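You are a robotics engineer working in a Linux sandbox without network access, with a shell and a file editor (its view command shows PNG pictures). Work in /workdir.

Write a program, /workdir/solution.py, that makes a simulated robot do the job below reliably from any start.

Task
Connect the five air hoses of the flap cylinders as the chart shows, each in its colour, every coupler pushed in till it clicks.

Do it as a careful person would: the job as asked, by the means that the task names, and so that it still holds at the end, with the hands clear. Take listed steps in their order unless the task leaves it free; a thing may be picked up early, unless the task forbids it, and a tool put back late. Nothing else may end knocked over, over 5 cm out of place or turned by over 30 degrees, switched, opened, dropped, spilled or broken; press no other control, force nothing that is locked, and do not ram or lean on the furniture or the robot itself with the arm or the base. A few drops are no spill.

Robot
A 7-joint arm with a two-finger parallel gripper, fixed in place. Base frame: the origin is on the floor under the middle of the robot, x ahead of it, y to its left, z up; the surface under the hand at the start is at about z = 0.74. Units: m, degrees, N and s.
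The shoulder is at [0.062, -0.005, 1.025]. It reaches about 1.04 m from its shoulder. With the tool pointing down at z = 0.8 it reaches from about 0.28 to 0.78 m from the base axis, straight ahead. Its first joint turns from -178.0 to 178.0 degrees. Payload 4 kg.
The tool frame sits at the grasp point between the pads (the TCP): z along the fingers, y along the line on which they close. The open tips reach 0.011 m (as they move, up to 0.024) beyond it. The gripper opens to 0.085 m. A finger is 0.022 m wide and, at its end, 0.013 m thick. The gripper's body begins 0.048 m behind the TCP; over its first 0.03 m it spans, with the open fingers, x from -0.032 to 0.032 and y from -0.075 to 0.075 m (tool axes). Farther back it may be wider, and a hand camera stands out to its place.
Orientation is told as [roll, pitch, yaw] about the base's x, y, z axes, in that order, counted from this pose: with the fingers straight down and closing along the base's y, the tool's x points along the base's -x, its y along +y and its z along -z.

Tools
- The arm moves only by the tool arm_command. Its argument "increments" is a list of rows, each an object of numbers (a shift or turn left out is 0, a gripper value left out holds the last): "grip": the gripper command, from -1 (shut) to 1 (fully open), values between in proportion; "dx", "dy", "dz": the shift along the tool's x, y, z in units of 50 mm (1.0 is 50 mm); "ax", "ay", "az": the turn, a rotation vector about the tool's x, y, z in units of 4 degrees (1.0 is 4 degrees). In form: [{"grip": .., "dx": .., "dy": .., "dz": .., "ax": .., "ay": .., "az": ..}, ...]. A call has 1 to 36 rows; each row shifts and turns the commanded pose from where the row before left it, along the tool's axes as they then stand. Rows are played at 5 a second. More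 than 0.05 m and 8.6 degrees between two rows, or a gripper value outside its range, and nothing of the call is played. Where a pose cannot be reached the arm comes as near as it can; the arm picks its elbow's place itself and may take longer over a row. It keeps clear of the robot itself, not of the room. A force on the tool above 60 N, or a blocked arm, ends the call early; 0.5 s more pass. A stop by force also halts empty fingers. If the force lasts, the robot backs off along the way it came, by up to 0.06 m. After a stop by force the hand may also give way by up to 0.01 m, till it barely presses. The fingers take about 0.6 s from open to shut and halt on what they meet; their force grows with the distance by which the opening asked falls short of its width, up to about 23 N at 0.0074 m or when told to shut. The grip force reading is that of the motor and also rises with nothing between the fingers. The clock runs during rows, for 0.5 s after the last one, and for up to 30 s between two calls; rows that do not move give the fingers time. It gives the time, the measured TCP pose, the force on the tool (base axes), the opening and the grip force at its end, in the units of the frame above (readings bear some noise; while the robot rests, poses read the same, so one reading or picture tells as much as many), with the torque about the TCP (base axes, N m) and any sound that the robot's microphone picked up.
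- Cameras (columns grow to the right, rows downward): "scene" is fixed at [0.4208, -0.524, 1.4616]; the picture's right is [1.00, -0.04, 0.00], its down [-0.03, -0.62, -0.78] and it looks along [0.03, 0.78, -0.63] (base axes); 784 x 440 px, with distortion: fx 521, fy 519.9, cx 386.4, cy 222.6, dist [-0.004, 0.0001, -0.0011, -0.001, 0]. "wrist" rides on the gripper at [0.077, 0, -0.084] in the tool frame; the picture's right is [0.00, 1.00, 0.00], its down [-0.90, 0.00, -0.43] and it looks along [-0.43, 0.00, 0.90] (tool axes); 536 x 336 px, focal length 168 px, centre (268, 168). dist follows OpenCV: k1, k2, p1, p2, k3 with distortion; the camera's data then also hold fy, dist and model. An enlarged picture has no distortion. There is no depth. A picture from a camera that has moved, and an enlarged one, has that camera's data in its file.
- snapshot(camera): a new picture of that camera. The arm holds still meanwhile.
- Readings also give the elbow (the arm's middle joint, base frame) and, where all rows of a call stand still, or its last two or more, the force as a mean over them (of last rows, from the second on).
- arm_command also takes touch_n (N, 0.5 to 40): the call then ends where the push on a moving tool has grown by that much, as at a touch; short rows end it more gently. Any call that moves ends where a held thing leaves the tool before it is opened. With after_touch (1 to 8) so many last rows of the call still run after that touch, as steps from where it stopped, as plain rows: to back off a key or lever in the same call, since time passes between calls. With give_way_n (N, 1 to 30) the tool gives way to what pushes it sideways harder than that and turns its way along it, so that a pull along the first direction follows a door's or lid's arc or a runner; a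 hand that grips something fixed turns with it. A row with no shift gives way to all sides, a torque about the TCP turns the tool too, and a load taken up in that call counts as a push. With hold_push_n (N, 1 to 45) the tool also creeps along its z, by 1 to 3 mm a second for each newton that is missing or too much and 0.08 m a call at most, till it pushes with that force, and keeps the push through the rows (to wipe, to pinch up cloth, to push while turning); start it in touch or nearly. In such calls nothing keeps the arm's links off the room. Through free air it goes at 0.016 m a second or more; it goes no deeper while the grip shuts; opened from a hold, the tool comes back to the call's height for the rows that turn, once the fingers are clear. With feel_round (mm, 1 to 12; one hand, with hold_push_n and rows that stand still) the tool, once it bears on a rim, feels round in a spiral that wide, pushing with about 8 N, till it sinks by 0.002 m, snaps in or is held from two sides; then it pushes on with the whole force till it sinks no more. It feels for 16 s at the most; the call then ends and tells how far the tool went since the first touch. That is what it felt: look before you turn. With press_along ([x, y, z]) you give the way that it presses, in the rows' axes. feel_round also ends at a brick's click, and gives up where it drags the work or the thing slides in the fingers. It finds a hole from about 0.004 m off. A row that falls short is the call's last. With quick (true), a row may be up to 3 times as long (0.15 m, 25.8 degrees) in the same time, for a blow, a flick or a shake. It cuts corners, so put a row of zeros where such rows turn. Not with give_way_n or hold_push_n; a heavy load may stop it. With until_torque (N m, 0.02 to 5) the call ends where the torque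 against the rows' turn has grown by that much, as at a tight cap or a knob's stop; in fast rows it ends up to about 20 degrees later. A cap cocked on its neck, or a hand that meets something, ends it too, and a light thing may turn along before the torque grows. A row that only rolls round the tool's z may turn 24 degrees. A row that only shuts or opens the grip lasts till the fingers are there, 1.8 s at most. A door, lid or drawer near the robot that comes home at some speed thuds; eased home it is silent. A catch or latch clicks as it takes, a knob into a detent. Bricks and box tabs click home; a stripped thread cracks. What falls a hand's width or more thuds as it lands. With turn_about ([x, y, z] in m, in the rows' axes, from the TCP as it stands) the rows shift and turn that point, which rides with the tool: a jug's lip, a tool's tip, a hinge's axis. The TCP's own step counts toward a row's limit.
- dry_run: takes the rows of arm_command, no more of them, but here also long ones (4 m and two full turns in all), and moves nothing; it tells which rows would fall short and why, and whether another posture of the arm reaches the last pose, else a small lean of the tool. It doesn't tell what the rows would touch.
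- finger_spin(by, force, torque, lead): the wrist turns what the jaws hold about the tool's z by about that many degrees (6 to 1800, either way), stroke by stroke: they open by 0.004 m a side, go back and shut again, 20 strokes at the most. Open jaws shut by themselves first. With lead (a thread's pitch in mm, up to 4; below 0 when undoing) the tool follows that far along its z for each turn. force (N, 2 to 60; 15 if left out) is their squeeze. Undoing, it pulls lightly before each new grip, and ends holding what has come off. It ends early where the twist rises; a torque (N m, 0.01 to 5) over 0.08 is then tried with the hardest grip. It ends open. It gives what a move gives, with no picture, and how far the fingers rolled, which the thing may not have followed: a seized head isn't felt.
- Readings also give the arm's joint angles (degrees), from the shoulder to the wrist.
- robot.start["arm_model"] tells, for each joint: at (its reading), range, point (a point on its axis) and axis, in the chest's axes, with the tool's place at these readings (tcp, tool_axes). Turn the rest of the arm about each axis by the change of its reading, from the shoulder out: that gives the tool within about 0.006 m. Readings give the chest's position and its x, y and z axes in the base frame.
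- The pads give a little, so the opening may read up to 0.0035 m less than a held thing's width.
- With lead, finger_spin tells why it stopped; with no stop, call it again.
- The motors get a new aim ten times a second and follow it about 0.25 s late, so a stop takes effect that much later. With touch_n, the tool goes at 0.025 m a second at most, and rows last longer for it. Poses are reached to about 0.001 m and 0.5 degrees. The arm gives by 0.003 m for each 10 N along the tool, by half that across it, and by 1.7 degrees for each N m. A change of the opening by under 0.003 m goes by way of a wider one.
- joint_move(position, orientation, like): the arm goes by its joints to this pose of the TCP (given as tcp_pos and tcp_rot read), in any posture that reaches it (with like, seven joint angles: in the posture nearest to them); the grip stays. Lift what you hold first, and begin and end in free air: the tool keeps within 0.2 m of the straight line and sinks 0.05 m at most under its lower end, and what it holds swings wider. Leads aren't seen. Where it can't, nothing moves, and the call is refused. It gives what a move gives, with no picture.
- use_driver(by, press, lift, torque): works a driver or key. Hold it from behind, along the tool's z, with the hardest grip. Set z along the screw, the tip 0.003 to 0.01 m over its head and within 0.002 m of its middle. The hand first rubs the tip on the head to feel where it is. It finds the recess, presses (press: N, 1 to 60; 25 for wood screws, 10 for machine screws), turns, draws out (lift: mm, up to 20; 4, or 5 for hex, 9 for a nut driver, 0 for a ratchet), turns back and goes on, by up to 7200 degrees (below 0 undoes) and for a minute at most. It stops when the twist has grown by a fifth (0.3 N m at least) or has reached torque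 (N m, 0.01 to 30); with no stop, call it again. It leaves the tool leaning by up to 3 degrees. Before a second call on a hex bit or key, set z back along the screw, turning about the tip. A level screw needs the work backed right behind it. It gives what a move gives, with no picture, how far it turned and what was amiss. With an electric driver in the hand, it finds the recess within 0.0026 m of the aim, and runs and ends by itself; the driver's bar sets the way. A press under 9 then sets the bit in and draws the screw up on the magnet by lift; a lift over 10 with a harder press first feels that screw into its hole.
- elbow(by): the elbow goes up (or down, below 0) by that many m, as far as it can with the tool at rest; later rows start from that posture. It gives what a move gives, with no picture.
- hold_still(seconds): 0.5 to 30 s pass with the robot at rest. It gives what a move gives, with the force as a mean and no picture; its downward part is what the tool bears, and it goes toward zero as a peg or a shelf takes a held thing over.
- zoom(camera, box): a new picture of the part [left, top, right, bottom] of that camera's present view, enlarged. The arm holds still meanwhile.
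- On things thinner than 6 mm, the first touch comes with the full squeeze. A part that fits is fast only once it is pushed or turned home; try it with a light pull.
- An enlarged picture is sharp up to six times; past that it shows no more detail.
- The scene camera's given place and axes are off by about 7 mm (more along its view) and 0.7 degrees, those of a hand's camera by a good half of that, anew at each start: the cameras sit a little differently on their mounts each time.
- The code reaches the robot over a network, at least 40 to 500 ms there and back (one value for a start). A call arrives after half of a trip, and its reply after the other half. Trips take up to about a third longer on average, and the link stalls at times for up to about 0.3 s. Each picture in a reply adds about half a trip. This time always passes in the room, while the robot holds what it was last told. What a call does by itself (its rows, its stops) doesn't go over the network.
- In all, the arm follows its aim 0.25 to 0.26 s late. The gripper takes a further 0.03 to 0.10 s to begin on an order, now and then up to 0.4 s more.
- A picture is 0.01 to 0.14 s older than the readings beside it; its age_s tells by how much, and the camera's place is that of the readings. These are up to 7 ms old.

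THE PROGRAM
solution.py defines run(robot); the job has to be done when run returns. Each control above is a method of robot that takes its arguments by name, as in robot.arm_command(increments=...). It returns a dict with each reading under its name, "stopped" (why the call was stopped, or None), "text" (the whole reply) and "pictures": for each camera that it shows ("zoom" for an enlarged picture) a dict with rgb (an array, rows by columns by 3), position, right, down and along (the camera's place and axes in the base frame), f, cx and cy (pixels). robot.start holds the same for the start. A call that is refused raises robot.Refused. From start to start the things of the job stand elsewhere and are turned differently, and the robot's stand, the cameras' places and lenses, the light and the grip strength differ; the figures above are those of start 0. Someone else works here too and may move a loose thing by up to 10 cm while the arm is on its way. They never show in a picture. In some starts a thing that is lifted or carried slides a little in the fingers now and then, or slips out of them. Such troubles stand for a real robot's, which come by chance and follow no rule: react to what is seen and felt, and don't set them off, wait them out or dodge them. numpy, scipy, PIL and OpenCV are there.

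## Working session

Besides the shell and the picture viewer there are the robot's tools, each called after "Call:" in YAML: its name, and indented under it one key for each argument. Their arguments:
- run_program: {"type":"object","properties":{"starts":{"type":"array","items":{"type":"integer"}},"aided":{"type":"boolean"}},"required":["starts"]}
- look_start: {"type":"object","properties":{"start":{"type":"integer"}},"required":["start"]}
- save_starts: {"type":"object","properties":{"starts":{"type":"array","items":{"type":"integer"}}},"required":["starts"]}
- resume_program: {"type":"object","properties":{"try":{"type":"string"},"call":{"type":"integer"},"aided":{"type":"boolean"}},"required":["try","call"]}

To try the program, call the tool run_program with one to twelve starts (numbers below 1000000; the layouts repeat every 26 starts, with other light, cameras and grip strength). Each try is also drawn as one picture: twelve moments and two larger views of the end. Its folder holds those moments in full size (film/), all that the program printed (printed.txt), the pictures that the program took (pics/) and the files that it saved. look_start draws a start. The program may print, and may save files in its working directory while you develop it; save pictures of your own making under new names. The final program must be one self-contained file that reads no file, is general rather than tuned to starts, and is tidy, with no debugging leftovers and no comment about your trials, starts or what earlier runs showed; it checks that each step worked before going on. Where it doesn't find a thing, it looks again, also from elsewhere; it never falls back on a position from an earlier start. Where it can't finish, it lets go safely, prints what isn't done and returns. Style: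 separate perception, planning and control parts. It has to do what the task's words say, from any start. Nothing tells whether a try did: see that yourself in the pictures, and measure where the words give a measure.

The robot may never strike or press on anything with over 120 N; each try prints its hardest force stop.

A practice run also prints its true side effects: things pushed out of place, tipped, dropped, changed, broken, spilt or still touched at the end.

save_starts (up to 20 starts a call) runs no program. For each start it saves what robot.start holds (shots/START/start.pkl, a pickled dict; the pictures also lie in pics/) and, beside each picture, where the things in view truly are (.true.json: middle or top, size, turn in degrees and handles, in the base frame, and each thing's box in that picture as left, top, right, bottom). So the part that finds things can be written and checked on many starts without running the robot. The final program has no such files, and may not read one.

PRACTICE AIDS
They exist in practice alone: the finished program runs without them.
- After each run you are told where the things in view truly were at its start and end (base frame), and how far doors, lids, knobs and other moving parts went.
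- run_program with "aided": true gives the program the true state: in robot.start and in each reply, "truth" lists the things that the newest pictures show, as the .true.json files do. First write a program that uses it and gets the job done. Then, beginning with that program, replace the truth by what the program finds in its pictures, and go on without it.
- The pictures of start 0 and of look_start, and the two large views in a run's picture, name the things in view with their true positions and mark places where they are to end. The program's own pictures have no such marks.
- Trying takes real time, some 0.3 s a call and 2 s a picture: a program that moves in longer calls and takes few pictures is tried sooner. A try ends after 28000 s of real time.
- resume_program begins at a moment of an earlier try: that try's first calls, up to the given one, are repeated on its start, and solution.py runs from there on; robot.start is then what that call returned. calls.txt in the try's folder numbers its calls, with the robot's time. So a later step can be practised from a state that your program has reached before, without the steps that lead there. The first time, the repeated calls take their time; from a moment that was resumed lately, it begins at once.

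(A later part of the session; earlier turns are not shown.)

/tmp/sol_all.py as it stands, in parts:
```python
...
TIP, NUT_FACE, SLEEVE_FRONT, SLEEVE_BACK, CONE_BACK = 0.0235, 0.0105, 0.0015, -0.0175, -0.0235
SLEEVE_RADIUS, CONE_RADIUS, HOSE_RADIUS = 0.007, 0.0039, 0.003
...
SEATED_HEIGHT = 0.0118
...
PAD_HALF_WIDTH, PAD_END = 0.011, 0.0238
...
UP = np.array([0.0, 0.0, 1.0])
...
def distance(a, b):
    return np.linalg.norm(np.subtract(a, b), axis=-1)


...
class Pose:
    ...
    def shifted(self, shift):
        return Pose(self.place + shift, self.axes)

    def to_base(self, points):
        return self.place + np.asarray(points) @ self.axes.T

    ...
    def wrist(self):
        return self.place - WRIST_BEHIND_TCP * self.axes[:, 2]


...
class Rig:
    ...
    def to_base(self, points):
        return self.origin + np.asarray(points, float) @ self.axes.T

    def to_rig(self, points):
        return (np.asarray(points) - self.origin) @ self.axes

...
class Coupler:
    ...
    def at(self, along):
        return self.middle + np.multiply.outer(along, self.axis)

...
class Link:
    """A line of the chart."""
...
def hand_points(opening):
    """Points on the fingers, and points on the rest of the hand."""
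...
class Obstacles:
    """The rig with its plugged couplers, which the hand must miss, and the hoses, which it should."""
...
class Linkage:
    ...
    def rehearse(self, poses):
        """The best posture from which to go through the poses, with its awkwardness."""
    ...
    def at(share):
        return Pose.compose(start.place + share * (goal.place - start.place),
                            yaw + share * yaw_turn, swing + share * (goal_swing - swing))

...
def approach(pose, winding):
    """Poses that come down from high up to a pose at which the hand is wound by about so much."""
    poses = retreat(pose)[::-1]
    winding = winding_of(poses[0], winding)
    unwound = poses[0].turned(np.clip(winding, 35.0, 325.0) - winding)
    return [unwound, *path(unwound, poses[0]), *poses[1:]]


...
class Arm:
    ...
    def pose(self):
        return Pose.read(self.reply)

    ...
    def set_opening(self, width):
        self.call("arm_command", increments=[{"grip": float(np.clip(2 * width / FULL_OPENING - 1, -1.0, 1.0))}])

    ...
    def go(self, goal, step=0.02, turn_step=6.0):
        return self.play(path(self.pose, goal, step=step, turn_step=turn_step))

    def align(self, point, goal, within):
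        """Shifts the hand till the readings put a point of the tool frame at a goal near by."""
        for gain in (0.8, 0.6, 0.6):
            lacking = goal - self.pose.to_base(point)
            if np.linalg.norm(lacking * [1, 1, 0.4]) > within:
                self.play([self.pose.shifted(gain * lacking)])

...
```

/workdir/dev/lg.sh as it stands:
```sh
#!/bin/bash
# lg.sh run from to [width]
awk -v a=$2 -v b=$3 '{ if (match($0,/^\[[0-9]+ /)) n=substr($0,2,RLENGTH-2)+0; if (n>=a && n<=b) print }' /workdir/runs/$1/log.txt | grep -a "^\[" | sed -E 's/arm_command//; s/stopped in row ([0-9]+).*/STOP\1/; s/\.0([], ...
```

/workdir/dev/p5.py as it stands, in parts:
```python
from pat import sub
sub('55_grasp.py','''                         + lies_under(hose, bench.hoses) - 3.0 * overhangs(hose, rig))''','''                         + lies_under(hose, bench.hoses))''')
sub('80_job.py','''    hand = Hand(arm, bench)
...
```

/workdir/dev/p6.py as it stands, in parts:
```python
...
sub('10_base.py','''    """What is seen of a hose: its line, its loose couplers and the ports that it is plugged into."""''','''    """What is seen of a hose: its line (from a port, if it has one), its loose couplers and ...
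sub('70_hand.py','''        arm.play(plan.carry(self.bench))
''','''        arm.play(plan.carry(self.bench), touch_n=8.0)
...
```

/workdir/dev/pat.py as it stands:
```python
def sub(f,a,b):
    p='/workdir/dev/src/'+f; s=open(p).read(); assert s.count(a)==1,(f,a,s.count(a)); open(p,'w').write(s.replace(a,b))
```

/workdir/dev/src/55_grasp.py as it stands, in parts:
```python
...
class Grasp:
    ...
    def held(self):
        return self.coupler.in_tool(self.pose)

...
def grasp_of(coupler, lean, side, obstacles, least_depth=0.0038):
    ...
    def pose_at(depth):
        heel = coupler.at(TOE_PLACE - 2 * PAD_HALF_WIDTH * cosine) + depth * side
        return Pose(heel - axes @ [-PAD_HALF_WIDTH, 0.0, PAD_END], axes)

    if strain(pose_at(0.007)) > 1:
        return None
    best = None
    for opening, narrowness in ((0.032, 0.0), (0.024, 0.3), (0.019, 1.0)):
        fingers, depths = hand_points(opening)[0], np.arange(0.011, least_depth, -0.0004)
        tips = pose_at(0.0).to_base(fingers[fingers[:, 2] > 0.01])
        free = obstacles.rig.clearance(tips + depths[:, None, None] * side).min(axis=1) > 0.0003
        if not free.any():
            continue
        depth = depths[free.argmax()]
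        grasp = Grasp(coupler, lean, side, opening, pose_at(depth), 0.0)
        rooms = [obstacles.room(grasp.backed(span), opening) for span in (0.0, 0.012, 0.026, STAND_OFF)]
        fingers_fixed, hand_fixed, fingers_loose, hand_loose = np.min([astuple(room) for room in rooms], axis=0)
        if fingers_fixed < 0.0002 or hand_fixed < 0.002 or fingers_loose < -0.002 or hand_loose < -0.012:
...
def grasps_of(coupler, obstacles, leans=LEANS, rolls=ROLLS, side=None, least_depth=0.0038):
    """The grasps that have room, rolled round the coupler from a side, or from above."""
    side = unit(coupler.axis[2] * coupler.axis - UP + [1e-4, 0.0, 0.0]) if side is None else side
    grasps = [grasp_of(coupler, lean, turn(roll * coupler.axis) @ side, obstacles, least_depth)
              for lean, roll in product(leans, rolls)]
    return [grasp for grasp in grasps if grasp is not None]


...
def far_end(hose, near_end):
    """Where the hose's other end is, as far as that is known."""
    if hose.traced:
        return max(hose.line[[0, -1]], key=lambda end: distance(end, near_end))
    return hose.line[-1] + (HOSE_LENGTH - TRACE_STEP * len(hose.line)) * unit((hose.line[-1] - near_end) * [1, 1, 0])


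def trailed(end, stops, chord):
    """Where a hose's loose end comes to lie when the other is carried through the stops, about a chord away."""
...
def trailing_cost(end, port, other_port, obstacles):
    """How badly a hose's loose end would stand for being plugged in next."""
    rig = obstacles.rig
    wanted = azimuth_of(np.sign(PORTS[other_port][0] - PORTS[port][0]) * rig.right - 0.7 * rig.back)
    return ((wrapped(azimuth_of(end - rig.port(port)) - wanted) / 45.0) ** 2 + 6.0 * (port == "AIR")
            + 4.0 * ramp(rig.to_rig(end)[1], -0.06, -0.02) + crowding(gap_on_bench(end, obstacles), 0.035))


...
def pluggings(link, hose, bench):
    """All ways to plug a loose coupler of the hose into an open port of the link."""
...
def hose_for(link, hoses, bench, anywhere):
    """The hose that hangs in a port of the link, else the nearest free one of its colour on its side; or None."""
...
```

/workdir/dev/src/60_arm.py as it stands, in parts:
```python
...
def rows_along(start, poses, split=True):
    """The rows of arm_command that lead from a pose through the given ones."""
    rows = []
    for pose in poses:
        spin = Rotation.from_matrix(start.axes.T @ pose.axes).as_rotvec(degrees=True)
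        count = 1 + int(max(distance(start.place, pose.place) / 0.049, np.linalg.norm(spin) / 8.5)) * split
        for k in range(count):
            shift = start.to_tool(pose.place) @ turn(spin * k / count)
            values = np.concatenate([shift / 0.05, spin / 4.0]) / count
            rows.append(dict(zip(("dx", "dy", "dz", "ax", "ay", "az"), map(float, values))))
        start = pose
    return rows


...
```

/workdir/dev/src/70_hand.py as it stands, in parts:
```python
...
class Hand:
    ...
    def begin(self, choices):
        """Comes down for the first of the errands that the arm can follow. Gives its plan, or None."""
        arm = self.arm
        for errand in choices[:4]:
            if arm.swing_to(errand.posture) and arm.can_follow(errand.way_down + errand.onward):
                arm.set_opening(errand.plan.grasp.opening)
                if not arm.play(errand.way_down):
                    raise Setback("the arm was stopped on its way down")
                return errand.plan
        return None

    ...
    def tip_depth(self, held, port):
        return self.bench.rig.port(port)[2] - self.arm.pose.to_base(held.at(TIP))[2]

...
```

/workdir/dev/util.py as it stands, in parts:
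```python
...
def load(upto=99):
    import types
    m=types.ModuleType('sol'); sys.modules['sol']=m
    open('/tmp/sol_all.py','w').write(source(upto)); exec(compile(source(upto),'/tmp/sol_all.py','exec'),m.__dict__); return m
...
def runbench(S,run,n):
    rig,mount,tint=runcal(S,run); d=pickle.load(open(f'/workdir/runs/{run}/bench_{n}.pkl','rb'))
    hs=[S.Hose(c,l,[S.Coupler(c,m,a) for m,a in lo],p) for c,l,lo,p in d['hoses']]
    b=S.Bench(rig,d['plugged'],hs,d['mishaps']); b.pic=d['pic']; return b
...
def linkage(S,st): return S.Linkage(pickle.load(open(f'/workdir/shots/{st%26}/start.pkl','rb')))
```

```bash
cd /workdir && dev/lg.sh 022_start34 204 222 230; echo; dev/lg.sh 022_start26 146 162 230; echo; dev/lg.sh 022_start49 24 31 200;  dev/lg.sh 022_start49 40 46 200; dev/lg.sh 022_start49 56 63 200
```

```text
[204 515s] . 8 [0.8258, -0.0799, 0.8752] [5, 41, 139] F [0.2, 0, -0.4] op 0.0139 gf 20.9 j [10, 58, 9, 59, 37, 45, -73] 
[205 515s] . zoom #54
[205 515s] see_held cpu 0.1 [-1.56, 0.02, 27.62] yaw/pivot [0.7, 41.1] err [-0.1, 0.2, -0.6] tilt 90/90
[206 515s] . dry_run 
[207 521s] . 25 [0.7331, 0.0984, 0.8407] [-1, -49, 86] F [-1, -0.1, -0.4] op 0.0139 gf 21.0 j [-23, 70, -32, 51, -21, 67, -76] 
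[208 521s] . zoom #55
[208 521s] see_held cpu 0.1 [-1.68, -0.01, 27.77] yaw/pivot [0.3, 40] err [0.4, 1.3, -0.2] tilt 1/1
[209 524s] . 4 [0.7338, 0.0979, 0.835] [-0, -50, 85] F [0.2, 0.5, 0.2] op 0.0139 gf 20.6 j [-23, 72, -32, 49, -21, 69, -76] 
[210 525s] . 2 [0.7336, 0.0979, 0.8329] [-0, -50, 85] F [0.8, -0.2, -0.7] op 0.0139 gf 20.6 j [-23, 72, -32, 50, -21, 68, -76] 
[211 527s] . 9 {'touch_n': 6.0} [0.7331, 0.098, 0.8257] [-0, -50, 86] F [-0.3, -0.8, 3.4] op 0.0139 gf 20.9 j [-23, 72, -32, 50, -21, 68, -75] 
[212 530s] . 10 {'touch_n': 30.0} [0.7343, 0.0994, 0.8148] [-1, -51, 86] F [-2.8, 0.1, 11.1] op 0.0139 gf 21.2 j [-23, 74, -32, 49, -22, 68, -74] 
[213 532s] . 5 {'touch_n': 30.0} [0.7341, 0.099, 0.8137] [-1, -51, 86] F [-5, -0.6, 16.6] op 0.0139 gf 21.2 j [-23, 74, -32, 49, -22, 68, -74] 
[214 533s] . 4 {'touch_n': 30.0} [0.734, 0.0989, 0.8137] [-1, -51, 86] F [-5.7, -0.9, 24.9] op 0.0139 gf 20.5 j [-23, 74, -32, 49, -22, 68, -73] 
[214 533s] push cpu 0.0 False
[215 533s] . zoom #56
[215 533s] see_held cpu 1.0 [-5.7, 0.13, 23.51] yaw/pivot [1.1, 37.8] err [-0.3, 0.7, -0.7] tilt 1/1
[216 536s] . 1 [0.7345, 0.0986, 0.8137] [-1, -51, 86] F [0.7, -0.1, 2.4] op 0.0216 gf 0.0 j [-23, 74, -32, 49, -22, 68, -73] 
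[217 539s] . 7 [0.7322, 0.0985, 0.8339] [-0, -50, 86] F [0.3, 1.2, 0] op 0.0221 gf 0.1 j [-23, 72, -31, 50, -22, 69, -75] 
[218 544s] . 1 [0.7331, 0.0965, 0.8361] [-1, -50, 86] F [0.1, -2.3, 3.5] op 0.0002 gf 11.3 j [-23, 72, -31, 50, -22, 69, -75] 
[218 544s] insert cpu 1.2 False
[219 546s] . 1 [0.732, 0.0982, 0.833] [-0, -50, 85] F [0.3, 0.2, 1] op 0.0321 gf 0.0 j [-23, 72, -31, 50, -22, 69, -75] 
[220 549s] . 14 [0.6534, -0.0541, 1.0615] [-22, -22, 79] F [-0.2, 0.1, -0.1] op 0.0321 gf 0.1 j [-30, 26, -21, 80, -14, 54, -86] 
[220 549s] SETBACK the coupler didn't go into right REAR
[221 562s] . joint_move 0 [0.4093, -0.1071, 1.0396] [26, 41, -122] F [-0.7, -0.6, -0.5] op 0.0321 gf 0.1 j [-57, -2, -2, 130, -60, 56, 140] 
[222 562s] . zoom #57

[146 397s] . 8 [0.3645, 0.3352, 0.8726] [0, 45, 137] F [0.8, 0.3, -0.4] op 0.0138 gf 23.2 j [78, 45, 8, 93, 37, 69, -137] 
[147 397s] . zoom #40
[147 397s] see_held cpu 0.1 [-0.55, -0.26, 25.9] yaw/pivot [0.2, 45] err [0.8, -0, -0] tilt 91/90
[148 397s] . dry_run 
[149 404s] . 25 [0.4959, 0.4051, 0.8428] [-0, -45, 75] F [-0.7, -0.3, 0.5] op 0.0138 gf 23.0 j [-3, 52, -46, 109, 7, -1, -132] 
[150 404s] . zoom #41
[150 404s] see_held cpu 0.1 [-0.62, -0.28, 26.05] yaw/pivot [-0.1, 43.8] err [0, 0.2, -0.2] tilt 1/1
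[151 407s] . 4 [0.4975, 0.4049, 0.8351] [0, -46, 75] F [0.5, -0.5, -0.2] op 0.0138 gf 23.0 j [-4, 55, -47, 110, 8, -3, -131] 
[152 408s] . 2 [0.4971, 0.4048, 0.8336] [0, -46, 75] F [0.9, -1.3, -1] op 0.0138 gf 22.9 j [-4, 55, -47, 110, 8, -4, -130] 
[153 411s] . 9 {'touch_n': 6.0} [0.4972, 0.4045, 0.8272] [0, -46, 75] F [0.2, -1.2, 1.1] op 0.0138 gf 22.4 j [-4, 56, -47, 110, 8, -4, -130] STOP9
[154 414s] . 11 {'touch_n': 30.0} [0.4977, 0.4049, 0.8215] [-1, -47, 76] F [-5, -4, 21.8] op 0.0138 gf 22.7 j [-4, 57, -46, 111, 8, -7, -129] 
[155 416s] . 4 {'touch_n': 30.0} [0.4976, 0.4051, 0.821] [-2, -47, 77] F [-3.9, -5.8, 28.1] op 0.0138 gf 22.5 j [-3, 57, -46, 111, 8, -8, -129] 
[156 418s] . 3 {'touch_n': 30.0} [0.497, 0.4046, 0.8201] [-3, -48, 77] F [-4.4, -3.1, 30.3] op 0.0138 gf 23.1 j [-4, 57, -46, 112, 8, -9, -128] 
[156 418s] push cpu 0.0 False
[157 418s] . zoom #42
[157 418s] see_held cpu 0.1 [-1.95, -0.15, 25.48] yaw/pivot [1.3, 44.8] err [0.9, 0.9, 0.4] tilt 2/3
[158 420s] . 1 [0.4968, 0.4042, 0.8199] [-3, -48, 77] F [-0.4, 0.8, 0] op 0.0215 gf 0.1 j [-4, 57, -46, 112, 8, -9, -128] 
[159 423s] . 7 [0.4968, 0.4026, 0.8347] [0, -46, 75] F [-0.6, -0.8, -0.5] op 0.0215 gf 0.0 j [-4, 55, -48, 110, 6, -4, -128] 
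[160 424s] . 1 [0.497, 0.4019, 0.8376] [-0, -47, 75] F [-0.4, -2.4, 5.9] op 0.0 gf 12.6 j [-5, 55, -48, 110, 6, -4, -128] 
[160 424s] insert cpu 0.3 False
[161 426s] . 1 [0.4962, 0.4007, 0.8378] [-0, -47, 75] F [-0.7, -0.5, 0.1] op 0.0321 gf 0.1 j [-5, 55, -48, 111, 6, -4, -128] 
[162 430s] . 12 [0.4555, 0.2644, 1.0462] [-1, -22, 75] F [0.4, 0.7, 0.1] op 0.0321 gf 0.1 j [-14, 19, -50, 95, 1, 55, -138] 
[162 430s] SETBACK the coupler didn't go into B

[24 81s] . 12 [0.375, 0.4992, 0.8469] [-18, 3, 176] F [-0.6, -0.6, -0.8] op 0.0323 gf 0.0 j [51, 39, -4, 93, -9, 31, -50] 
[24 81s] begin cpu 0.0 SHIFT red w 0.006 to [-0.22, -0.16, -0.02] from [-0.292, -0.022, 0.003] lean 0 op 0.032 tilt 18 wind 122 turn -29 cost 1.2 (g 0.1) #0
[25 82s] . 4 [0.3752, 0.5044, 0.8255] [-18, 2, 176] F [0.1, 0.7, 0.2] op 0.0323 gf 0.1 j [52, 42, -4, 92, -10, 30, -50] 
[26 84s] . 6 {'touch_n': 4.0} [0.3762, 0.5073, 0.8084] [-18, 2, 176] F [0.3, -0.3, 0.5] op 0.0323 gf 0.1 j [52, 44, -4, 92, -10, 28, -50] 
[27 85s] . 1 [0.3761, 0.5072, 0.8106] [-18, 2, 176] F [-1.6, -1.5, 3.4] op 0.0127 gf 22.0 j [51, 44, -4, 92, -10, 28, -50] 
[28 87s] . 1 [0.3762, 0.5061, 0.8108] [-19, 2, 175] F [-0.4, 0.6, 0.3] op 0.0315 gf 0.1 j [51, 44, -5, 93, -10, 27, -49] 
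[29 89s] . 5 [0.3739, 0.5019, 0.8452] [-17, 4, 177] F [-0.5, 0.2, 0.1] op 0.0315 gf 0.0 j [53, 40, -3, 92, -9, 32, -50] 
[30 91s] . 10 [0.35, 0.4351, 1.0552] [-18, 7, 176] F [0.4, -0.1, -0.7] op 0.0315 gf 0.1 j [54, 16, -0, 88, -4, 57, -55] 
[30 91s] SETBACK the fingers didn't get hold
[31 94s] . joint_move 0 [0.2231, 0.238, 1.0653] [-14, 30, -160] F [0.2, -0.2, 0.1] op 0.0315 gf 0.1 j [64, -25, -2, 130, 14, 44, -49] 
[40 122s] . 13 [0.3357, 0.5079, 0.842] [-5, 32, 178] F [-0.7, -0.1, -1.1] op 0.0315 gf 0.0 j [68, 44, -15, 94, 61, 49, -122] 
[40 122s] begin cpu 0.0 SHIFT red w 0.014 to [-0.44, -0.18, -0.02] from [-0.306, -0.04, -0.001] lean 20 op 0.032 tilt 32 wind 103 turn 0 cost 3.9 (g 0.0) #0
[41 123s] . 4 [0.3392, 0.5079, 0.8193] [-5, 32, 178] F [0.5, -0.6, 0.1] op 0.0315 gf 0.1 j [68, 46, -14, 94, 62, 47, -124] 
[42 125s] . 6 {'touch_n': 4.0} [0.3435, 0.5086, 0.8053] [-5, 32, 178] F [0, 0, -0.8] op 0.0315 gf 0.0 j [68, 48, -13, 94, 63, 45, -125] STOP6
[43 126s] . 1 [0.3436, 0.5086, 0.8053] [-5, 32, 178] F [0.3, 0.7, -0.2] op 0.0053 gf 22.3 j [68, 48, -13, 94, 63, 45, -125] 
[44 127s] . 1 [0.3435, 0.5085, 0.8053] [-5, 32, 178] F [-0.5, 0, -0.5] op 0.0325 gf 0.1 j [68, 48, -13, 94, 63, 45, -125] 
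[45 129s] . 5 [0.3344, 0.507, 0.8408] [-5, 32, 178] F [0.2, -0.2, 0.7] op 0.0325 gf 0.1 j [68, 44, -15, 94, 60, 49, -122] 
[46 132s] . 11 [0.2319, 0.4764, 1.0586] [-11, 19, -180] F [0.4, 0, -0.1] op 0.0325 gf 0.1 j [57, 20, -32, 88, 31, 66, -94] 
[46 132s] SETBACK the fingers didn't get hold
[56 165s] . 12 [0.3818, 0.5016, 0.8488] [-20, 24, 165] F [0.7, -0.8, -0.1] op 0.0325 gf 0.1 j [76, 39, 14, 101, 33, 20, -107] 
[56 165s] begin cpu 0.0 SHIFT red w 0.006 to [-0.21, -0.15, -0.01] from [-0.28, -0.008, 0.005] lean 25 op 0.032 tilt 31 wind 102 turn -30 cost 1.0 (g 0.0) #0
[57 166s] . 4 [0.3838, 0.506, 0.8289] [-20, 24, 165] F [-0.4, -0.7, 0.1] op 0.0325 gf 0.0 j [76, 42, 14, 100, 33, 18, -107] 
[58 168s] . 6 {'touch_n': 4.0} [0.3879, 0.5116, 0.8104] [-20, 24, 165] F [-0.4, -0.2, 0.2] op 0.0325 gf 0.1 j [76, 44, 15, 100, 33, 16, -108] 
[59 169s] . 2 [0.3874, 0.5101, 0.8107] [-20, 24, 165] F [-0.7, 0, 0.1] op 0.0325 gf 0.0 j [77, 44, 15, 100, 33, 16, -108] 
[60 170s] . 1 [0.3871, 0.5086, 0.8118] [-20, 24, 165] F [-2.5, -3.2, 2.8] op 0.018 gf 22.2 j [77, 44, 16, 100, 33, 16, -108] 
[61 172s] . 1 [0.3871, 0.5076, 0.8117] [-20, 24, 165] F [0.6, -0.8, 0.2] op 0.0315 gf 0.0 j [77, 44, 16, 100, 33, 16, -108] 
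[62 173s] . 5 [0.3815, 0.5041, 0.8477] [-20, 24, 165] F [0.4, 0.1, 0.1] op 0.0315 gf 0.0 j [77, 39, 15, 101, 32, 20, -106] 
[63 176s] . 10 [0.2969, 0.4556, 1.0423] [-17, 15, 168] F [0.5, -0.3, 0.4] op 0.0315 gf 0.0 j [69, 16, 0, 93, 15, 53, -86] 
[63 176s] SETBACK the fingers didn't get hold
```

```bash
cd /workdir && grep -a -A12 '^\[226 \|^\[227 ' runs/022_start34/log.txt | grep -a 'blue\|survey' | head -8 | cut -c1-220; dev/lg.sh 022_start34 230 252 210 | grep -v 'zoom\|dry_run'; echo;  grep -a -A8 '^\[168 ' runs/022_start26/log.txt | grep -a 'blue\|survey' | head -8 | cut -c1-220; dev/lg.sh 022_start26 172 193 210 | grep -v 'zoom\|dry_run'; grep -ah heard runs/022*/log.txt | sed -E 's/.*heard/heard/; s/[0-9.]+/N/g' | sort | uniq -c
```

```text
[226 570s] survey cpu 4.4 
      blue n=10 ['B'] 
      blue n=43 [] [0.185, -0.0, 0.012] ax [0.04, -0.2, -0.98] err [-0.7, -1.2, -1.0] tilt 3/12 | [-0.067, -0.059, -0.032] ax [-0.64, -0.58, -0.5] err [-1.5, -2.2, 1.6] tilt 50/60
[230 594s] begin cpu 0.0 blue->right REAR hd 20 from [0.185, -0.0, 0.012] lean 45 op 0.032 tilt 33 wind 50 turn 16 cost 1.8 (g 0.0) #0
[230 594s] . 11 [0.6456, 0.1299, 0.8925] [-2, -33, 49] F [0.5, 0.1, -0.5] op 0.0321 gf 0.1 j [-6, 36, -11, 99, -39, 26, -101] 
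[230 594s] begin cpu 0.0 blue->right REAR hd 20 from [0.185, -0, 0.012] lean 45 op 0.032 tilt 33 wind 50 turn 16 cost 1.8 (g 0.0) #0
[232 596s] . 6 [0.7092, 0.0896, 0.8504] [-2, -33, 49] F [-0.5, 0.6, 0.1] op 0.0321 gf 0.0 j [-9, 46, -9, 87, -37, 30, -98] 
[233 596s] sight cpu 0.2 moved [0.9, 1.1, 0.5] 9 deg err [0.3, -0.1, -0.5] tilt 3/3
[234 598s] . 5 [0.718, 0.102, 0.8314] [-2, -43, 50] F [0, -0.3, -0.4] op 0.0321 gf 0.0 j [-22, 53, -27, 91, -46, 19, -80] 
[235 600s] . 6 {'touch_n': 4.0} [0.7281, 0.1118, 0.8218] [-2, -43, 50] F [0.1, 0.2, -0.5] op 0.0321 gf 0.0 j [-20, 54, -26, 89, -46, 18, -81] 
[236 602s] . 1 [0.7275, 0.112, 0.8222] [-2, -43, 50] F [-1.5, -0.1, 0.6] op 0.014 gf 20.5 j [-20, 54, -26, 89, -46, 19, -81] 
[237 603s] . 5 [0.7214, 0.1059, 0.8692] [-2, -42, 50] F [-0.2, -0.8, 0.2] op 0.014 gf 20.6 j [-18, 48, -22, 90, -45, 24, -86] 
[238 603s] see_held cpu 0.1 [3.79, -0.03, 23.7] yaw/pivot [-0.2, 51] err [0.6, 0.4, 0.2] tilt 4/4
[240 607s] . 10 [0.7309, 0.1098, 0.8463] [0, -39, 65] F [-0.1, 0.6, -1] op 0.014 gf 20.9 j [-15, 55, -17, 72, -33, 45, -86] 
[241 607s] see_held cpu 0.1 [3.84, -0.02, 23.63] yaw/pivot [-0.2, 51] err [0.9, 0.7, -0.4] tilt 0/0
[242 609s] . 4 [0.7299, 0.1085, 0.8384] [1, -39, 64] F [-0.6, -0.3, -0.1] op 0.014 gf 20.8 j [-15, 56, -17, 72, -33, 45, -86] 
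[243 610s] . 2 [0.731, 0.1092, 0.8371] [1, -39, 64] F [-0.4, -0.8, -0.9] op 0.014 gf 20.8 j [-15, 56, -17, 72, -33, 45, -86] 
[244 613s] . 9 {'touch_n': 6.0} [0.7309, 0.1094, 0.83] [0, -39, 65] F [-1.8, 1.8, 4] op 0.014 gf 21.3 j [-15, 57, -17, 72, -33, 44, -85] 
[245 615s] . 10 {'touch_n': 30.0} [0.7308, 0.1096, 0.8208] [0, -39, 65] F [-5, -0.2, 13.5] op 0.014 gf 20.9 j [-15, 58, -17, 72, -34, 44, -84] heard: snap
[245 615s] push cpu 0.0 True
[245 615s] insert cpu 0.1 True
[246 617s] . 1 [0.7307, 0.1096, 0.8207] [0, -39, 65] F [-1.2, 0, 0.4] op 0.026 gf 0.0 j [-15, 58, -17, 72, -34, 44, -84] 
[247 620s] . 12 [0.6415, -0.0004, 1.0365] [-14, -25, 63] F [0.9, 1.3, -0.5] op 0.026 gf 0.0 j [-12, 23, -3, 86, -22, 51, -100] 
[248 626s] . joint_move 0 [0.3499, 0.1832, 1.0405] [43, 32, -137] F [0.6, 0.3, 0.5] op 0.026 gf 0.1 j [70, 4, -7, 128, 58, 69, -80] 
[250 633s] . joint_move 0 [0.5174, 0.0072, 1.0939] [-2, 24, -156] F [0.2, -0.6, -0.4] op 0.026 gf 0.1 j [-5, 6, 4, 96, -17, 60, 40] 
[252 637s] . joint_move 0 [0.5669, 0.2208, 1.092] [28, -1, -152] F [0.2, 0.2, -0.3] op 0.026 gf 0.0 j [38, 36, 0, 53, 27, 96, -8] 

[168 448s] survey cpu 5.0 
      blue n=10 [] [0.017, -0.134, -0.042] ax [-0.95, 0.3, 0.0] err [-1.2, -0.6, 0.2] tilt 91/90
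      blue n=43 [] [-0.286, -0.077, -0.032] ax [-0.62, -0.39, -0.68] err [-1.5, -1.5, -0.7] tilt 45/47 | [-0.045, 0.0, 0.013] ax [0.02, -0.02, -1.0] err [-1.1, -0.1, -1.4] tilt 2/2
[172 471s] begin cpu 0.0 blue->B hd 10 from [-0.045, 0.0, 0.013] lean 38 op 0.032 tilt 51 wind 19 turn -0 cost 0.9 (g 0.1) #0
[172 471s] . 12 [0.5219, 0.3322, 0.9155] [-1, -51, 56] F [0.3, 0.5, 0.8] op 0.0321 gf 0.1 j [-17, 46, -59, 122, -30, -19, -108] 
[172 471s] begin cpu 0.0 blue->B hd 10 from [-0.045, 0, 0.013] lean 38 op 0.032 tilt 51 wind 19 turn -0 cost 0.9 (g 0.1) #0
[174 474s] . 7 [0.4738, 0.3865, 0.8414] [-1, -51, 56] F [-0.8, -0.2, -0.2] op 0.0321 gf 0.1 j [-3, 59, -57, 127, -25, -42, -113] 
[175 474s] sight cpu 0.2 moved [0.8, 0.4, 0.4] 1 deg err [-0.4, 0.3, -1] tilt 2/3
[176 477s] . 4 [0.4853, 0.402, 0.8309] [-4, -50, 54] F [-0.3, -1.2, 0.4] op 0.0321 gf 0.1 j [3, 60, -55, 124, -30, -47, -114] 
[177 479s] . 6 {'touch_n': 4.0} [0.4933, 0.4132, 0.8202] [-4, -50, 54] F [-1, 0.6, 0.1] op 0.0321 gf 0.0 j [4, 61, -54, 122, -29, -46, -114] 
[178 480s] . 1 [0.4929, 0.4134, 0.8206] [-4, -50, 54] F [-1, 0.6, 0.3] op 0.0137 gf 22.8 j [4, 61, -54, 122, -29, -46, -114] 
[179 482s] . 5 [0.4876, 0.4071, 0.8679] [-3, -50, 53] F [-0.2, 0.8, -0.5] op 0.0137 gf 22.7 j [3, 53, -56, 123, -36, -41, -112] 
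[180 482s] see_held cpu 0.1 [3.45, -0.26, 22.95] yaw/pivot [0.4, 40.4] err [1.1, 0.4, -0.5] tilt 2/2
[182 486s] . 9 [0.4935, 0.4114, 0.8429] [-0, -49, 55] F [-0.3, 0.1, -0.1] op 0.0139 gf 22.6 j [-0, 58, -56, 120, -30, -35, -110] 
[183 486s] see_held cpu 0.1 [3.45, -0.25, 22.97] yaw/pivot [0.3, 40.2] err [0.4, 0.7, 0.3] tilt 0/0
[184 489s] . 4 [0.4929, 0.4101, 0.8344] [-1, -50, 56] F [0.6, 0.1, 0.3] op 0.0139 gf 22.8 j [-0, 59, -55, 121, -29, -37, -110] 
[185 490s] . 2 [0.493, 0.4111, 0.8336] [-1, -50, 56] F [-0.7, 1.1, -1] op 0.0139 gf 22.5 j [0, 60, -55, 121, -29, -37, -110] 
[186 493s] . 9 {'touch_n': 6.0} [0.4941, 0.4117, 0.8264] [-1, -50, 56] F [-0.7, -0.7, 3.7] op 0.0139 gf 23.2 j [0, 61, -55, 121, -27, -38, -110] 
[187 496s] . 10 {'touch_n': 30.0} [0.4939, 0.4116, 0.8175] [-1, -50, 56] F [-2.7, -3.3, 17.3] op 0.0139 gf 22.6 j [0, 63, -55, 121, -25, -40, -111] heard: snap
[187 496s] push cpu 0.0 True
[187 496s] insert cpu 0.2 True
[188 498s] . 1 [0.4938, 0.4115, 0.8173] [-1, -50, 56] F [-0.5, -0.1, -0.3] op 0.0261 gf 0.1 j [-0, 63, -55, 121, -25, -40, -111] 
[189 503s] . 14 [0.4077, 0.2826, 1.0575] [1, -14, 56] F [-0.1, -0.2, 0] op 0.0261 gf 0.0 j [50, 10, 18, 95, -11, 64, -153] 
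[190 509s] . joint_move 0 [0.2361, 0.2792, 1.0599] [10, 33, -131] F [-1.1, 0, -0.1] op 0.0261 gf 0.0 j [81, -14, -0, 126, 35, 49, -54] 
[192 518s] . joint_move 0 [0.3892, 0.1079, 1.04] [-37, 29, -149] F [0, 0.1, -0.3] op 0.0261 gf 0.0 j [-19, 12, 1, 114, -45, 77, 80] 
    120 heard: snap
```

```bash
cd /workdir && for f in $(grep -al 'push cpu [0-9.]* False' runs/*/log.txt); do echo "== $f"; grep -a -A9 'push cpu [0-9.]* False' $f | grep -a '^\[' | grep -av 'zoom\|joint_move' | sed -E 's/arm_command//; s/ j \[[^]]*\]//; s/ +/ /g' | cut -c1-150 | head -16; done | tail -90; grep -ah "op 0.01[34]" runs/0{18,19,21,22}*/log.txt | grep -ao "gf [0-9]*" | sort | uniq -c
```

```text
== runs/014_start24/log.txt
[94 219s] push cpu 0.0 False
[95 219s] see_held cpu 0.7 [-5.57, 0.11, 24.18] yaw/pivot [-0.7, 43.4] err [-0.0, 1.1, 0.3] tilt 2/2
[96 221s] . 1 {} [0.5037, 0.2662, 0.8143] [0.0, -48.0, 105.0] F [-0.5, 0.0, 0.7] op 0.022 gf 0.0 
[97 223s] . 7 {} [0.5032, 0.2652, 0.8383] [0.0, -47.0, 105.0] F [0.1, -0.6, 0.8] op 0.022 gf 0.0 
[98 224s] . 1 {} [0.5036, 0.2651, 0.8388] [0.0, -47.0, 105.0] F [0.8, -0.2, 1.3] op 0.0054 gf 21.2 
[99 227s] . 8 {'touch_n': 30.0} [0.5045, 0.2649, 0.8353] [-0.0, -48.0, 105.0] F [-1.0, -2.8, 20.8] op 0.0058 gf 21.1 heard: snap
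[99 227s] push cpu 0.0 True
[99 227s] insert cpu 0.9 True
[100 228s] . 1 {} [0.5043, 0.2645, 0.8363] [-0.0, -48.0, 105.0] F [0.0, -0.5, 0.8] op 0.0258 gf 0.1 
== runs/018_start5/log.txt
[105 233s] push cpu 0.0 False
[106 233s] see_held cpu 0.7 [-6.9, 0.29, 23.49] yaw/pivot [0.0, 43.7] err [0.9, 1.0, -0.3] tilt 2/2
[107 236s] . 1 {} [0.2609, 0.5009, 0.8143] [-0.0, -48.0, 5.0] F [-0.2, 0.0, 0.0] op 0.0223 gf 0.1 
[108 238s] . 7 {} [0.2609, 0.5002, 0.8384] [-1.0, -47.0, 6.0] F [-0.2, 0.0, 0.2] op 0.0223 gf 0.2 
[109 238s] . 1 {} [0.2607, 0.5004, 0.8389] [-1.0, -47.0, 6.0] F [0.0, 0.9, 1.2] op 0.0052 gf 22.6 
[110 241s] . 9 {'touch_n': 30.0} [0.2598, 0.501, 0.8339] [-0.0, -48.0, 5.0] F [-2.8, -1.6, 20.2] op 0.006 gf 23.6 heard: snap
[110 241s] push cpu 0.0 True
[110 241s] insert cpu 0.9 True
[111 243s] . 1 {} [0.2595, 0.5008, 0.8351] [-0.0, -48.0, 5.0] F [0.1, -0.7, 1.2] op 0.0259 gf 0.0 
== runs/019_start18/log.txt
[98 283s] push cpu 0.0 False
[99 283s] see_held cpu 0.7 [3.13, -0.14, 24.26] yaw/pivot [0.2, 34.9] err [0.2, 1.0, -0.1] tilt 2/3
[100 287s] . 1 {} [0.508, 0.6004, 0.8232] [-0.0, -52.0, 45.0] F [-1.4, -0.8, -1.1] op 0.0216 gf 0.0 
[101 289s] . 6 {} [0.5089, 0.6003, 0.8259] [-0.0, -50.0, 45.0] F [-0.2, -1.0, 0.6] op 0.0216 gf 0.1 
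[102 290s] . 1 {} [0.508, 0.6003, 0.8264] [-0.0, -50.0, 45.0] F [-0.8, 0.2, 1.0] op 0.014 gf 41.6 
[102 290s] insert cpu 1.7 False
[103 296s] . 25 {} [0.4504, 0.2406, 0.8756] [-12.0, 32.0, 84.0] F [-0.3, -0.8, 0.0] op 0.014 gf 42.4 
[104 302s] . 23 {'touch_n': 3.0} [0.4493, 0.2405, 0.7683] [-12.0, 32.0, 84.0] F [0.2, 0.1, 1.4] op 0.014 gf 41.8 stopped in row 23: the force on the t
[105 303s] . 1 {} [0.4498, 0.2405, 0.7693] [-12.0, 32.0, 84.0] F [0.8, -0.2, 2.7] op 0.032 gf 0.0 
== runs/022_start26/log.txt
[156 418s] push cpu 0.0 False
[157 418s] see_held cpu 0.1 [-1.95, -0.15, 25.48] yaw/pivot [1.3, 44.8] err [0.9, 0.9, 0.4] tilt 2/3
[158 420s] . 1 {} [0.4968, 0.4042, 0.8199] [-3.0, -48.0, 77.0] F [-0.4, 0.8, 0.0] op 0.0215 gf 0.1 
[159 423s] . 7 {} [0.4968, 0.4026, 0.8347] [0.0, -46.0, 75.0] F [-0.6, -0.8, -0.5] op 0.0215 gf 0.0 
[160 424s] . 1 {} [0.497, 0.4019, 0.8376] [-0.0, -47.0, 75.0] F [-0.4, -2.4, 5.9] op 0.0 gf 12.6 
[160 424s] insert cpu 0.3 False
[161 426s] . 1 {} [0.4962, 0.4007, 0.8378] [-0.0, -47.0, 75.0] F [-0.7, -0.5, 0.1] op 0.0321 gf 0.1 
[162 430s] . 12 {} [0.4555, 0.2644, 1.0462] [-1.0, -22.0, 75.0] F [0.4, 0.7, 0.1] op 0.0321 gf 0.1 
[162 430s] SETBACK the coupler didn't go into B
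== runs/022_start34/log.txt
[214 533s] push cpu 0.0 False
[215 533s] see_held cpu 1.0 [-5.7, 0.13, 23.51] yaw/pivot [1.1, 37.8] err [-0.3, 0.7, -0.7] tilt 1/1
[216 536s] . 1 {} [0.7345, 0.0986, 0.8137] [-1.0, -51.0, 86.0] F [0.7, -0.1, 2.4] op 0.0216 gf 0.0 
[217 539s] . 7 {} [0.7322, 0.0985, 0.8339] [-0.0, -50.0, 86.0] F [0.3, 1.2, 0.0] op 0.0221 gf 0.1 
[218 544s] . 1 {} [0.7331, 0.0965, 0.8361] [-1.0, -50.0, 86.0] F [0.1, -2.3, 3.5] op 0.0002 gf 11.3 
[218 544s] insert cpu 1.2 False
[219 546s] . 1 {} [0.732, 0.0982, 0.833] [-0.0, -50.0, 85.0] F [0.3, 0.2, 1.0] op 0.0321 gf 0.0 
[220 549s] . 14 {} [0.6534, -0.0541, 1.0615] [-22.0, -22.0, 79.0] F [-0.2, 0.1, -0.1] op 0.0321 gf 0.1 
[220 549s] SETBACK the coupler didn't go into right REAR
     61 gf 20
    250 gf 21
    139 gf 22
    302 gf 23
    229 gf 24
    161 gf 25
     94 gf 26
     23 gf 27
     57 gf 28
    134 gf 29
    225 gf 30
    130 gf 31
    129 gf 32
    198 gf 33
    235 gf 34
    323 gf 35
     89 gf 36
    150 gf 37
    126 gf 38
    143 gf 39
    109 gf 40
    137 gf 41
    173 gf 42
     41 gf 43
```

```bash
cd /workdir && grep -a -A3 'survey cpu' runs/022_start49/log.txt | grep -a 'survey\| red' | head -14 | cut -c1-240; cat dev/sv.py; cd dev && python3 sv.py 022_start49 20
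```

```text
[20 65s] survey cpu 3.1 
      red n=43 [] [-0.552, -0.12, -0.042] ax [-0.93, -0.37, 0.0] err [-0.9, -1.6, -0.2] tilt 87/90
[36 105s] survey cpu 4.1 
      red n=43 [] [-0.552, -0.119, -0.042] ax [-0.93, -0.36, 0.0] err [-1.5, -0.6, -0.2] tilt 86/90
      red n=16 [] [-0.31, -0.044, -0.002] ax [-0.69, -0.69, -0.21] err [93.7, -13.2, 39.8] tilt 90/78
[52 146s] survey cpu 4.0 
      red n=43 [] [-0.545, -0.131, -0.042] ax [-0.93, -0.37, 0.0] err [-0.9, -1.3, -0.2] tilt 86/90
[69 189s] survey cpu 3.4 
      red n=43 [] [-0.545, -0.132, -0.042] ax [-0.92, -0.38, 0.0] err [-1.2, -1.3, -0.2] tilt 86/90 | [-0.226, 0.041, -0.02] ax [0.34, 0.59, -0.73] err [-1.6, -3.9, 6.2] tilt 65/43
[98 249s] survey cpu 3.6 
      red n=43 ['IN'] [-0.263, -0.055, -0.033] ax [-0.65, -0.24, -0.72] err [-0.5, -0.8, -1.4] tilt 45/44
[129 315s] survey cpu 2.9 
      red n=2 ['AIR'] 
[155 376s] survey cpu 3.6 
# sv.py run call [npics] : draws a survey
from util import *
S=load(); run,n=sys.argv[1],int(sys.argv[2]); k=int(sys.argv[3]) if len(sys.argv)>3 else 3
b=runbench(S,run,n); vs=runviews(S,run,range(b.pic-k,b.pic))
mont([draw(S,v,[c for h in b.hoses for c in h.loose],[h.line for h in b.hoses]) for v in vs],2 if k!=3 else 3,'/tmp/a.png',float(sys.argv[4]) if len(sys.argv)>4 else 1)
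```

View /tmp/a.png

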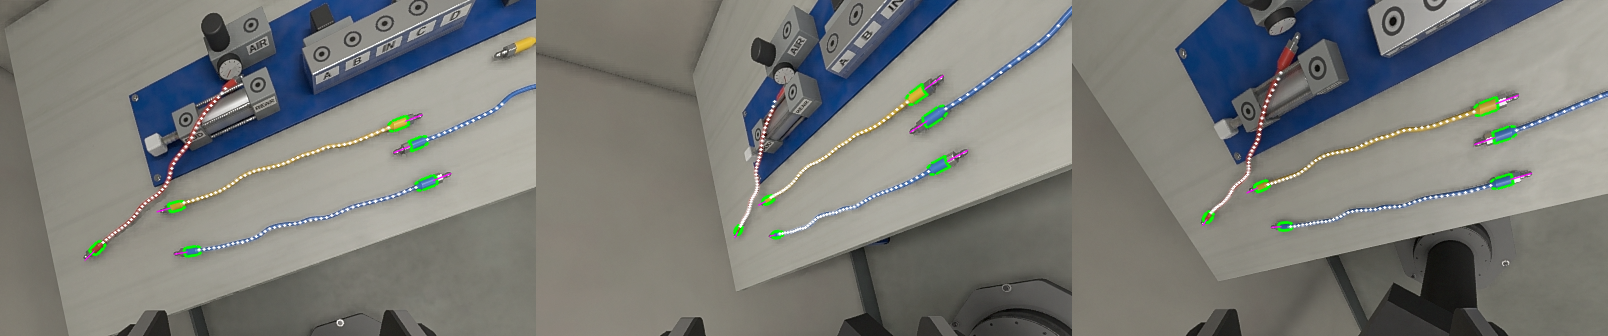

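```bash
cd /workdir/dev && python3 - <<'EOF'
from pat import sub
sub('70_hand.py','''        arm = self.arm
        lacking, cone = TIP - SEATED_HEIGHT - self.tip_depth(held, port), arm.pose.to_base(held.at(CONE_BACK))
        arm.set_opening(0.022)
        arm.go(arm.pose.shifted((cone[2] - arm.pose.to_base([PAD_HALF_WIDTH, 0.0, PAD_END])[2] + 0.001) * UP), 0.008)
        arm.set_opening(0.0)
''','''        arm, pads_end = self.arm, np.array([-0.002, 0.0, PAD_END])
        lacking, neck = TIP - SEATED_HEIGHT - self.tip_depth(held, port), arm.pose.to_base(held.at(CONE_BACK - 0.002))
        arm.set_opening(0.022)
        for _ in range(2):
            arm.go(arm.pose.shifted(neck - arm.pose.to_base(pads_end)), 0.008)
        arm.align(pads_end, neck, 0.0006)
        arm.set_opening(0.0)
''')
sub('55_grasp.py','''        fingers, depths = hand_points(opening)[0], np.arange(0.011, least_depth, -0.0004)
''','''        fingers = np.vstack([hand_points(width)[0] for width in (opening, 2 * SLEEVE_RADIUS)])
        depths = np.arange(0.011, least_depth, -0.0004)
''')
EOF
ls ../runs/022_start43/bench*; cat > t50.py <<'EOF'
from util import *
S=load(); np.set_printoptions(suppress=True,linewidth=220,precision=3)
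run,n=sys.argv[1],int(sys.argv[2]); b=runbench(S,run,n); L=linkage(S,int(run.split('start')[1]))
link=S.Link('yellow',('C','right ROD'))
h=S.hose_for(link,b.hoses,b,False)
print([(b.rig.to_rig(c.middle),c.axis@b.rig.axes) for c in h.loose], b.rig.origin)
pl=S.pluggings(link,h,b)
for c in h.loose:
    g=S.grasps_of(c,S.Obstacles(b,c)); print('grasps',len(g),min([x.cost for x in g],default=None))
    for port in link.ports:
        q=sorted([p for p in pl if p.grasp.coupler is c and p.seating.port==port],key=lambda p:p.cost)
        other=[x for x in link.ports if x!=port][0]; mouth=b.rig.port(port)
        ne=S.trailed(S.far_end(h,c.middle),[c.middle,mouth-S.GATE_AHEAD*b.rig.back,mouth],S.ARCH_SPAN)
        print(port,len(q),'end',b.rig.to_rig(ne),'trail %.1f'%S.trailing_cost(ne,port,other,S.Obstacles(b,h)),[f'{p.cost:.1f} g{p.grasp.cost:.1f} s{p.seating.cost:.1f} w{p.winding:.0f} t{p.yaw_turn:.0f}' for p in q[:2]])
EOF
python3 t50.py 022_start43 271; python3 t50.py 022_start43 289
```

```text
../runs/022_start43/bench_103.pkl
../runs/022_start43/bench_134.pkl
../runs/022_start43/bench_153.pkl
../runs/022_start43/bench_183.pkl
../runs/022_start43/bench_20.pkl
../runs/022_start43/bench_212.pkl
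../runs/022_start43/bench_242.pkl
../runs/022_start43/bench_271.pkl
../runs/022_start43/bench_289.pkl
../runs/022_start43/bench_307.pkl
../runs/022_start43/bench_325.pkl
../runs/022_start43/bench_357.pkl
../runs/022_start43/bench_48.pkl
../runs/022_start43/bench_75.pkl
[(array([ 0.026, -0.173, -0.042]), array([-0.997, -0.077,  0.   ]))] [0.57  0.215 0.79 ]
grasps 9 0.14222222222222133
C 45 end [ 0.275 -0.119 -0.046] trail 0.0 ['2.5 g0.1 s0.4 w327 t66', '2.7 g0.1 s1.4 w327 t56']
right ROD 81 end [ 0.504 -0.143 -0.046] trail 5.9 ['8.2 g0.1 s0.6 w327 t36', '8.3 g0.1 s0.5 w329 t36']
[(array([-0.004, -0.143, -0.042]), array([-1.   , -0.018,  0.   ]))] [0.57  0.215 0.79 ]
grasps 9 0.14222222222222133
C 38 end [ 0.254 -0.117 -0.047] trail 0.0 ['2.8 g0.1 s0.7 w321 t69', '3.1 g0.1 s1.8 w321 t59']
right ROD 68 end [ 0.493 -0.165 -0.047] trail 5.3 ['7.6 g0.1 s0.6 w321 t39', '7.8 g0.1 s0.6 w322 t39']
```

```bash
cd /workdir/dev && python3 sv.py 022_start43 271; grep -a -A4 'survey cpu' ../runs/022_start43/log.txt | grep -a 'survey\| yellow n=4' | tail -12 | cut -c1-200; cat >> t50.py <<'EOF'
for p in sorted(pl,key=lambda p:p.cost)[:40:4]:
    poses=p.poses(b)
    if not poses: print('no route',p.cost); continue
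    wd=S.approach(poses[0],p.winding); aw,post=L.rehearse(wd+poses[1:])
    print(f'{p.cost:.1f} {p.seating.port} lean {p.grasp.lean} w{p.winding:.0f} aw {aw:.1f}',post, 'span',[round(float(S.distance(q.wrist(),S.SHOULDER)),3) for q in (poses[0],p.grasp.pose,p.seating.gate,p.seating.home)])
EOF
python3 t50.py 022_start43 271 | tail -10
```

```text
      yellow n=43 ['A', 'left ROD'] 
[153 372s] survey cpu 3.0 
      yellow n=43 ['A', 'left ROD'] 
[183 442s] survey cpu 4.1 
      yellow n=42 ['A', 'left ROD'] 
[212 510s] survey cpu 3.8 
[242 573s] survey cpu 2.8 
[271 640s] survey cpu 2.7 
[289 683s] survey cpu 3.9 
[307 729s] survey cpu 3.8 
[325 782s] survey cpu 4.3 
[357 846s] survey cpu 3.6 
2.5 C lean 45.0 w327 aw inf None span [0.643, 0.592, 0.315, 0.337]
2.9 C lean 52.0 w329 aw 1.8 [-39.814  25.04  -35.     78.027   4.389  78.982 134.402] span [0.593, 0.617, 0.327, 0.368]
3.1 C lean 52.0 w329 aw 0.6 [-39.814  25.04  -35.     78.027   4.389  78.982 134.402] span [0.593, 0.617, 0.325, 0.367]
3.3 C lean 45.0 w327 aw inf None span [0.643, 0.592, 0.315, 0.35]
3.5 C lean 52.0 w329 aw inf None span [0.593, 0.617, 0.342, 0.379]
3.7 C lean 45.0 w330 aw inf None span [0.632, 0.583, 0.315, 0.35]
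3.8 C lean 52.0 w325 aw inf None span [0.601, 0.625, 0.342, 0.379]
4.3 C lean 52.0 w-31 aw inf None span [0.593, 0.617, 0.368, 0.398]
4.6 C lean 38.0 w-31 aw inf None span [0.609, 0.556, 0.323, 0.355]
4.9 C lean 45.0 w-30 aw inf None span [0.632, 0.583, 0.384, 0.405]
```

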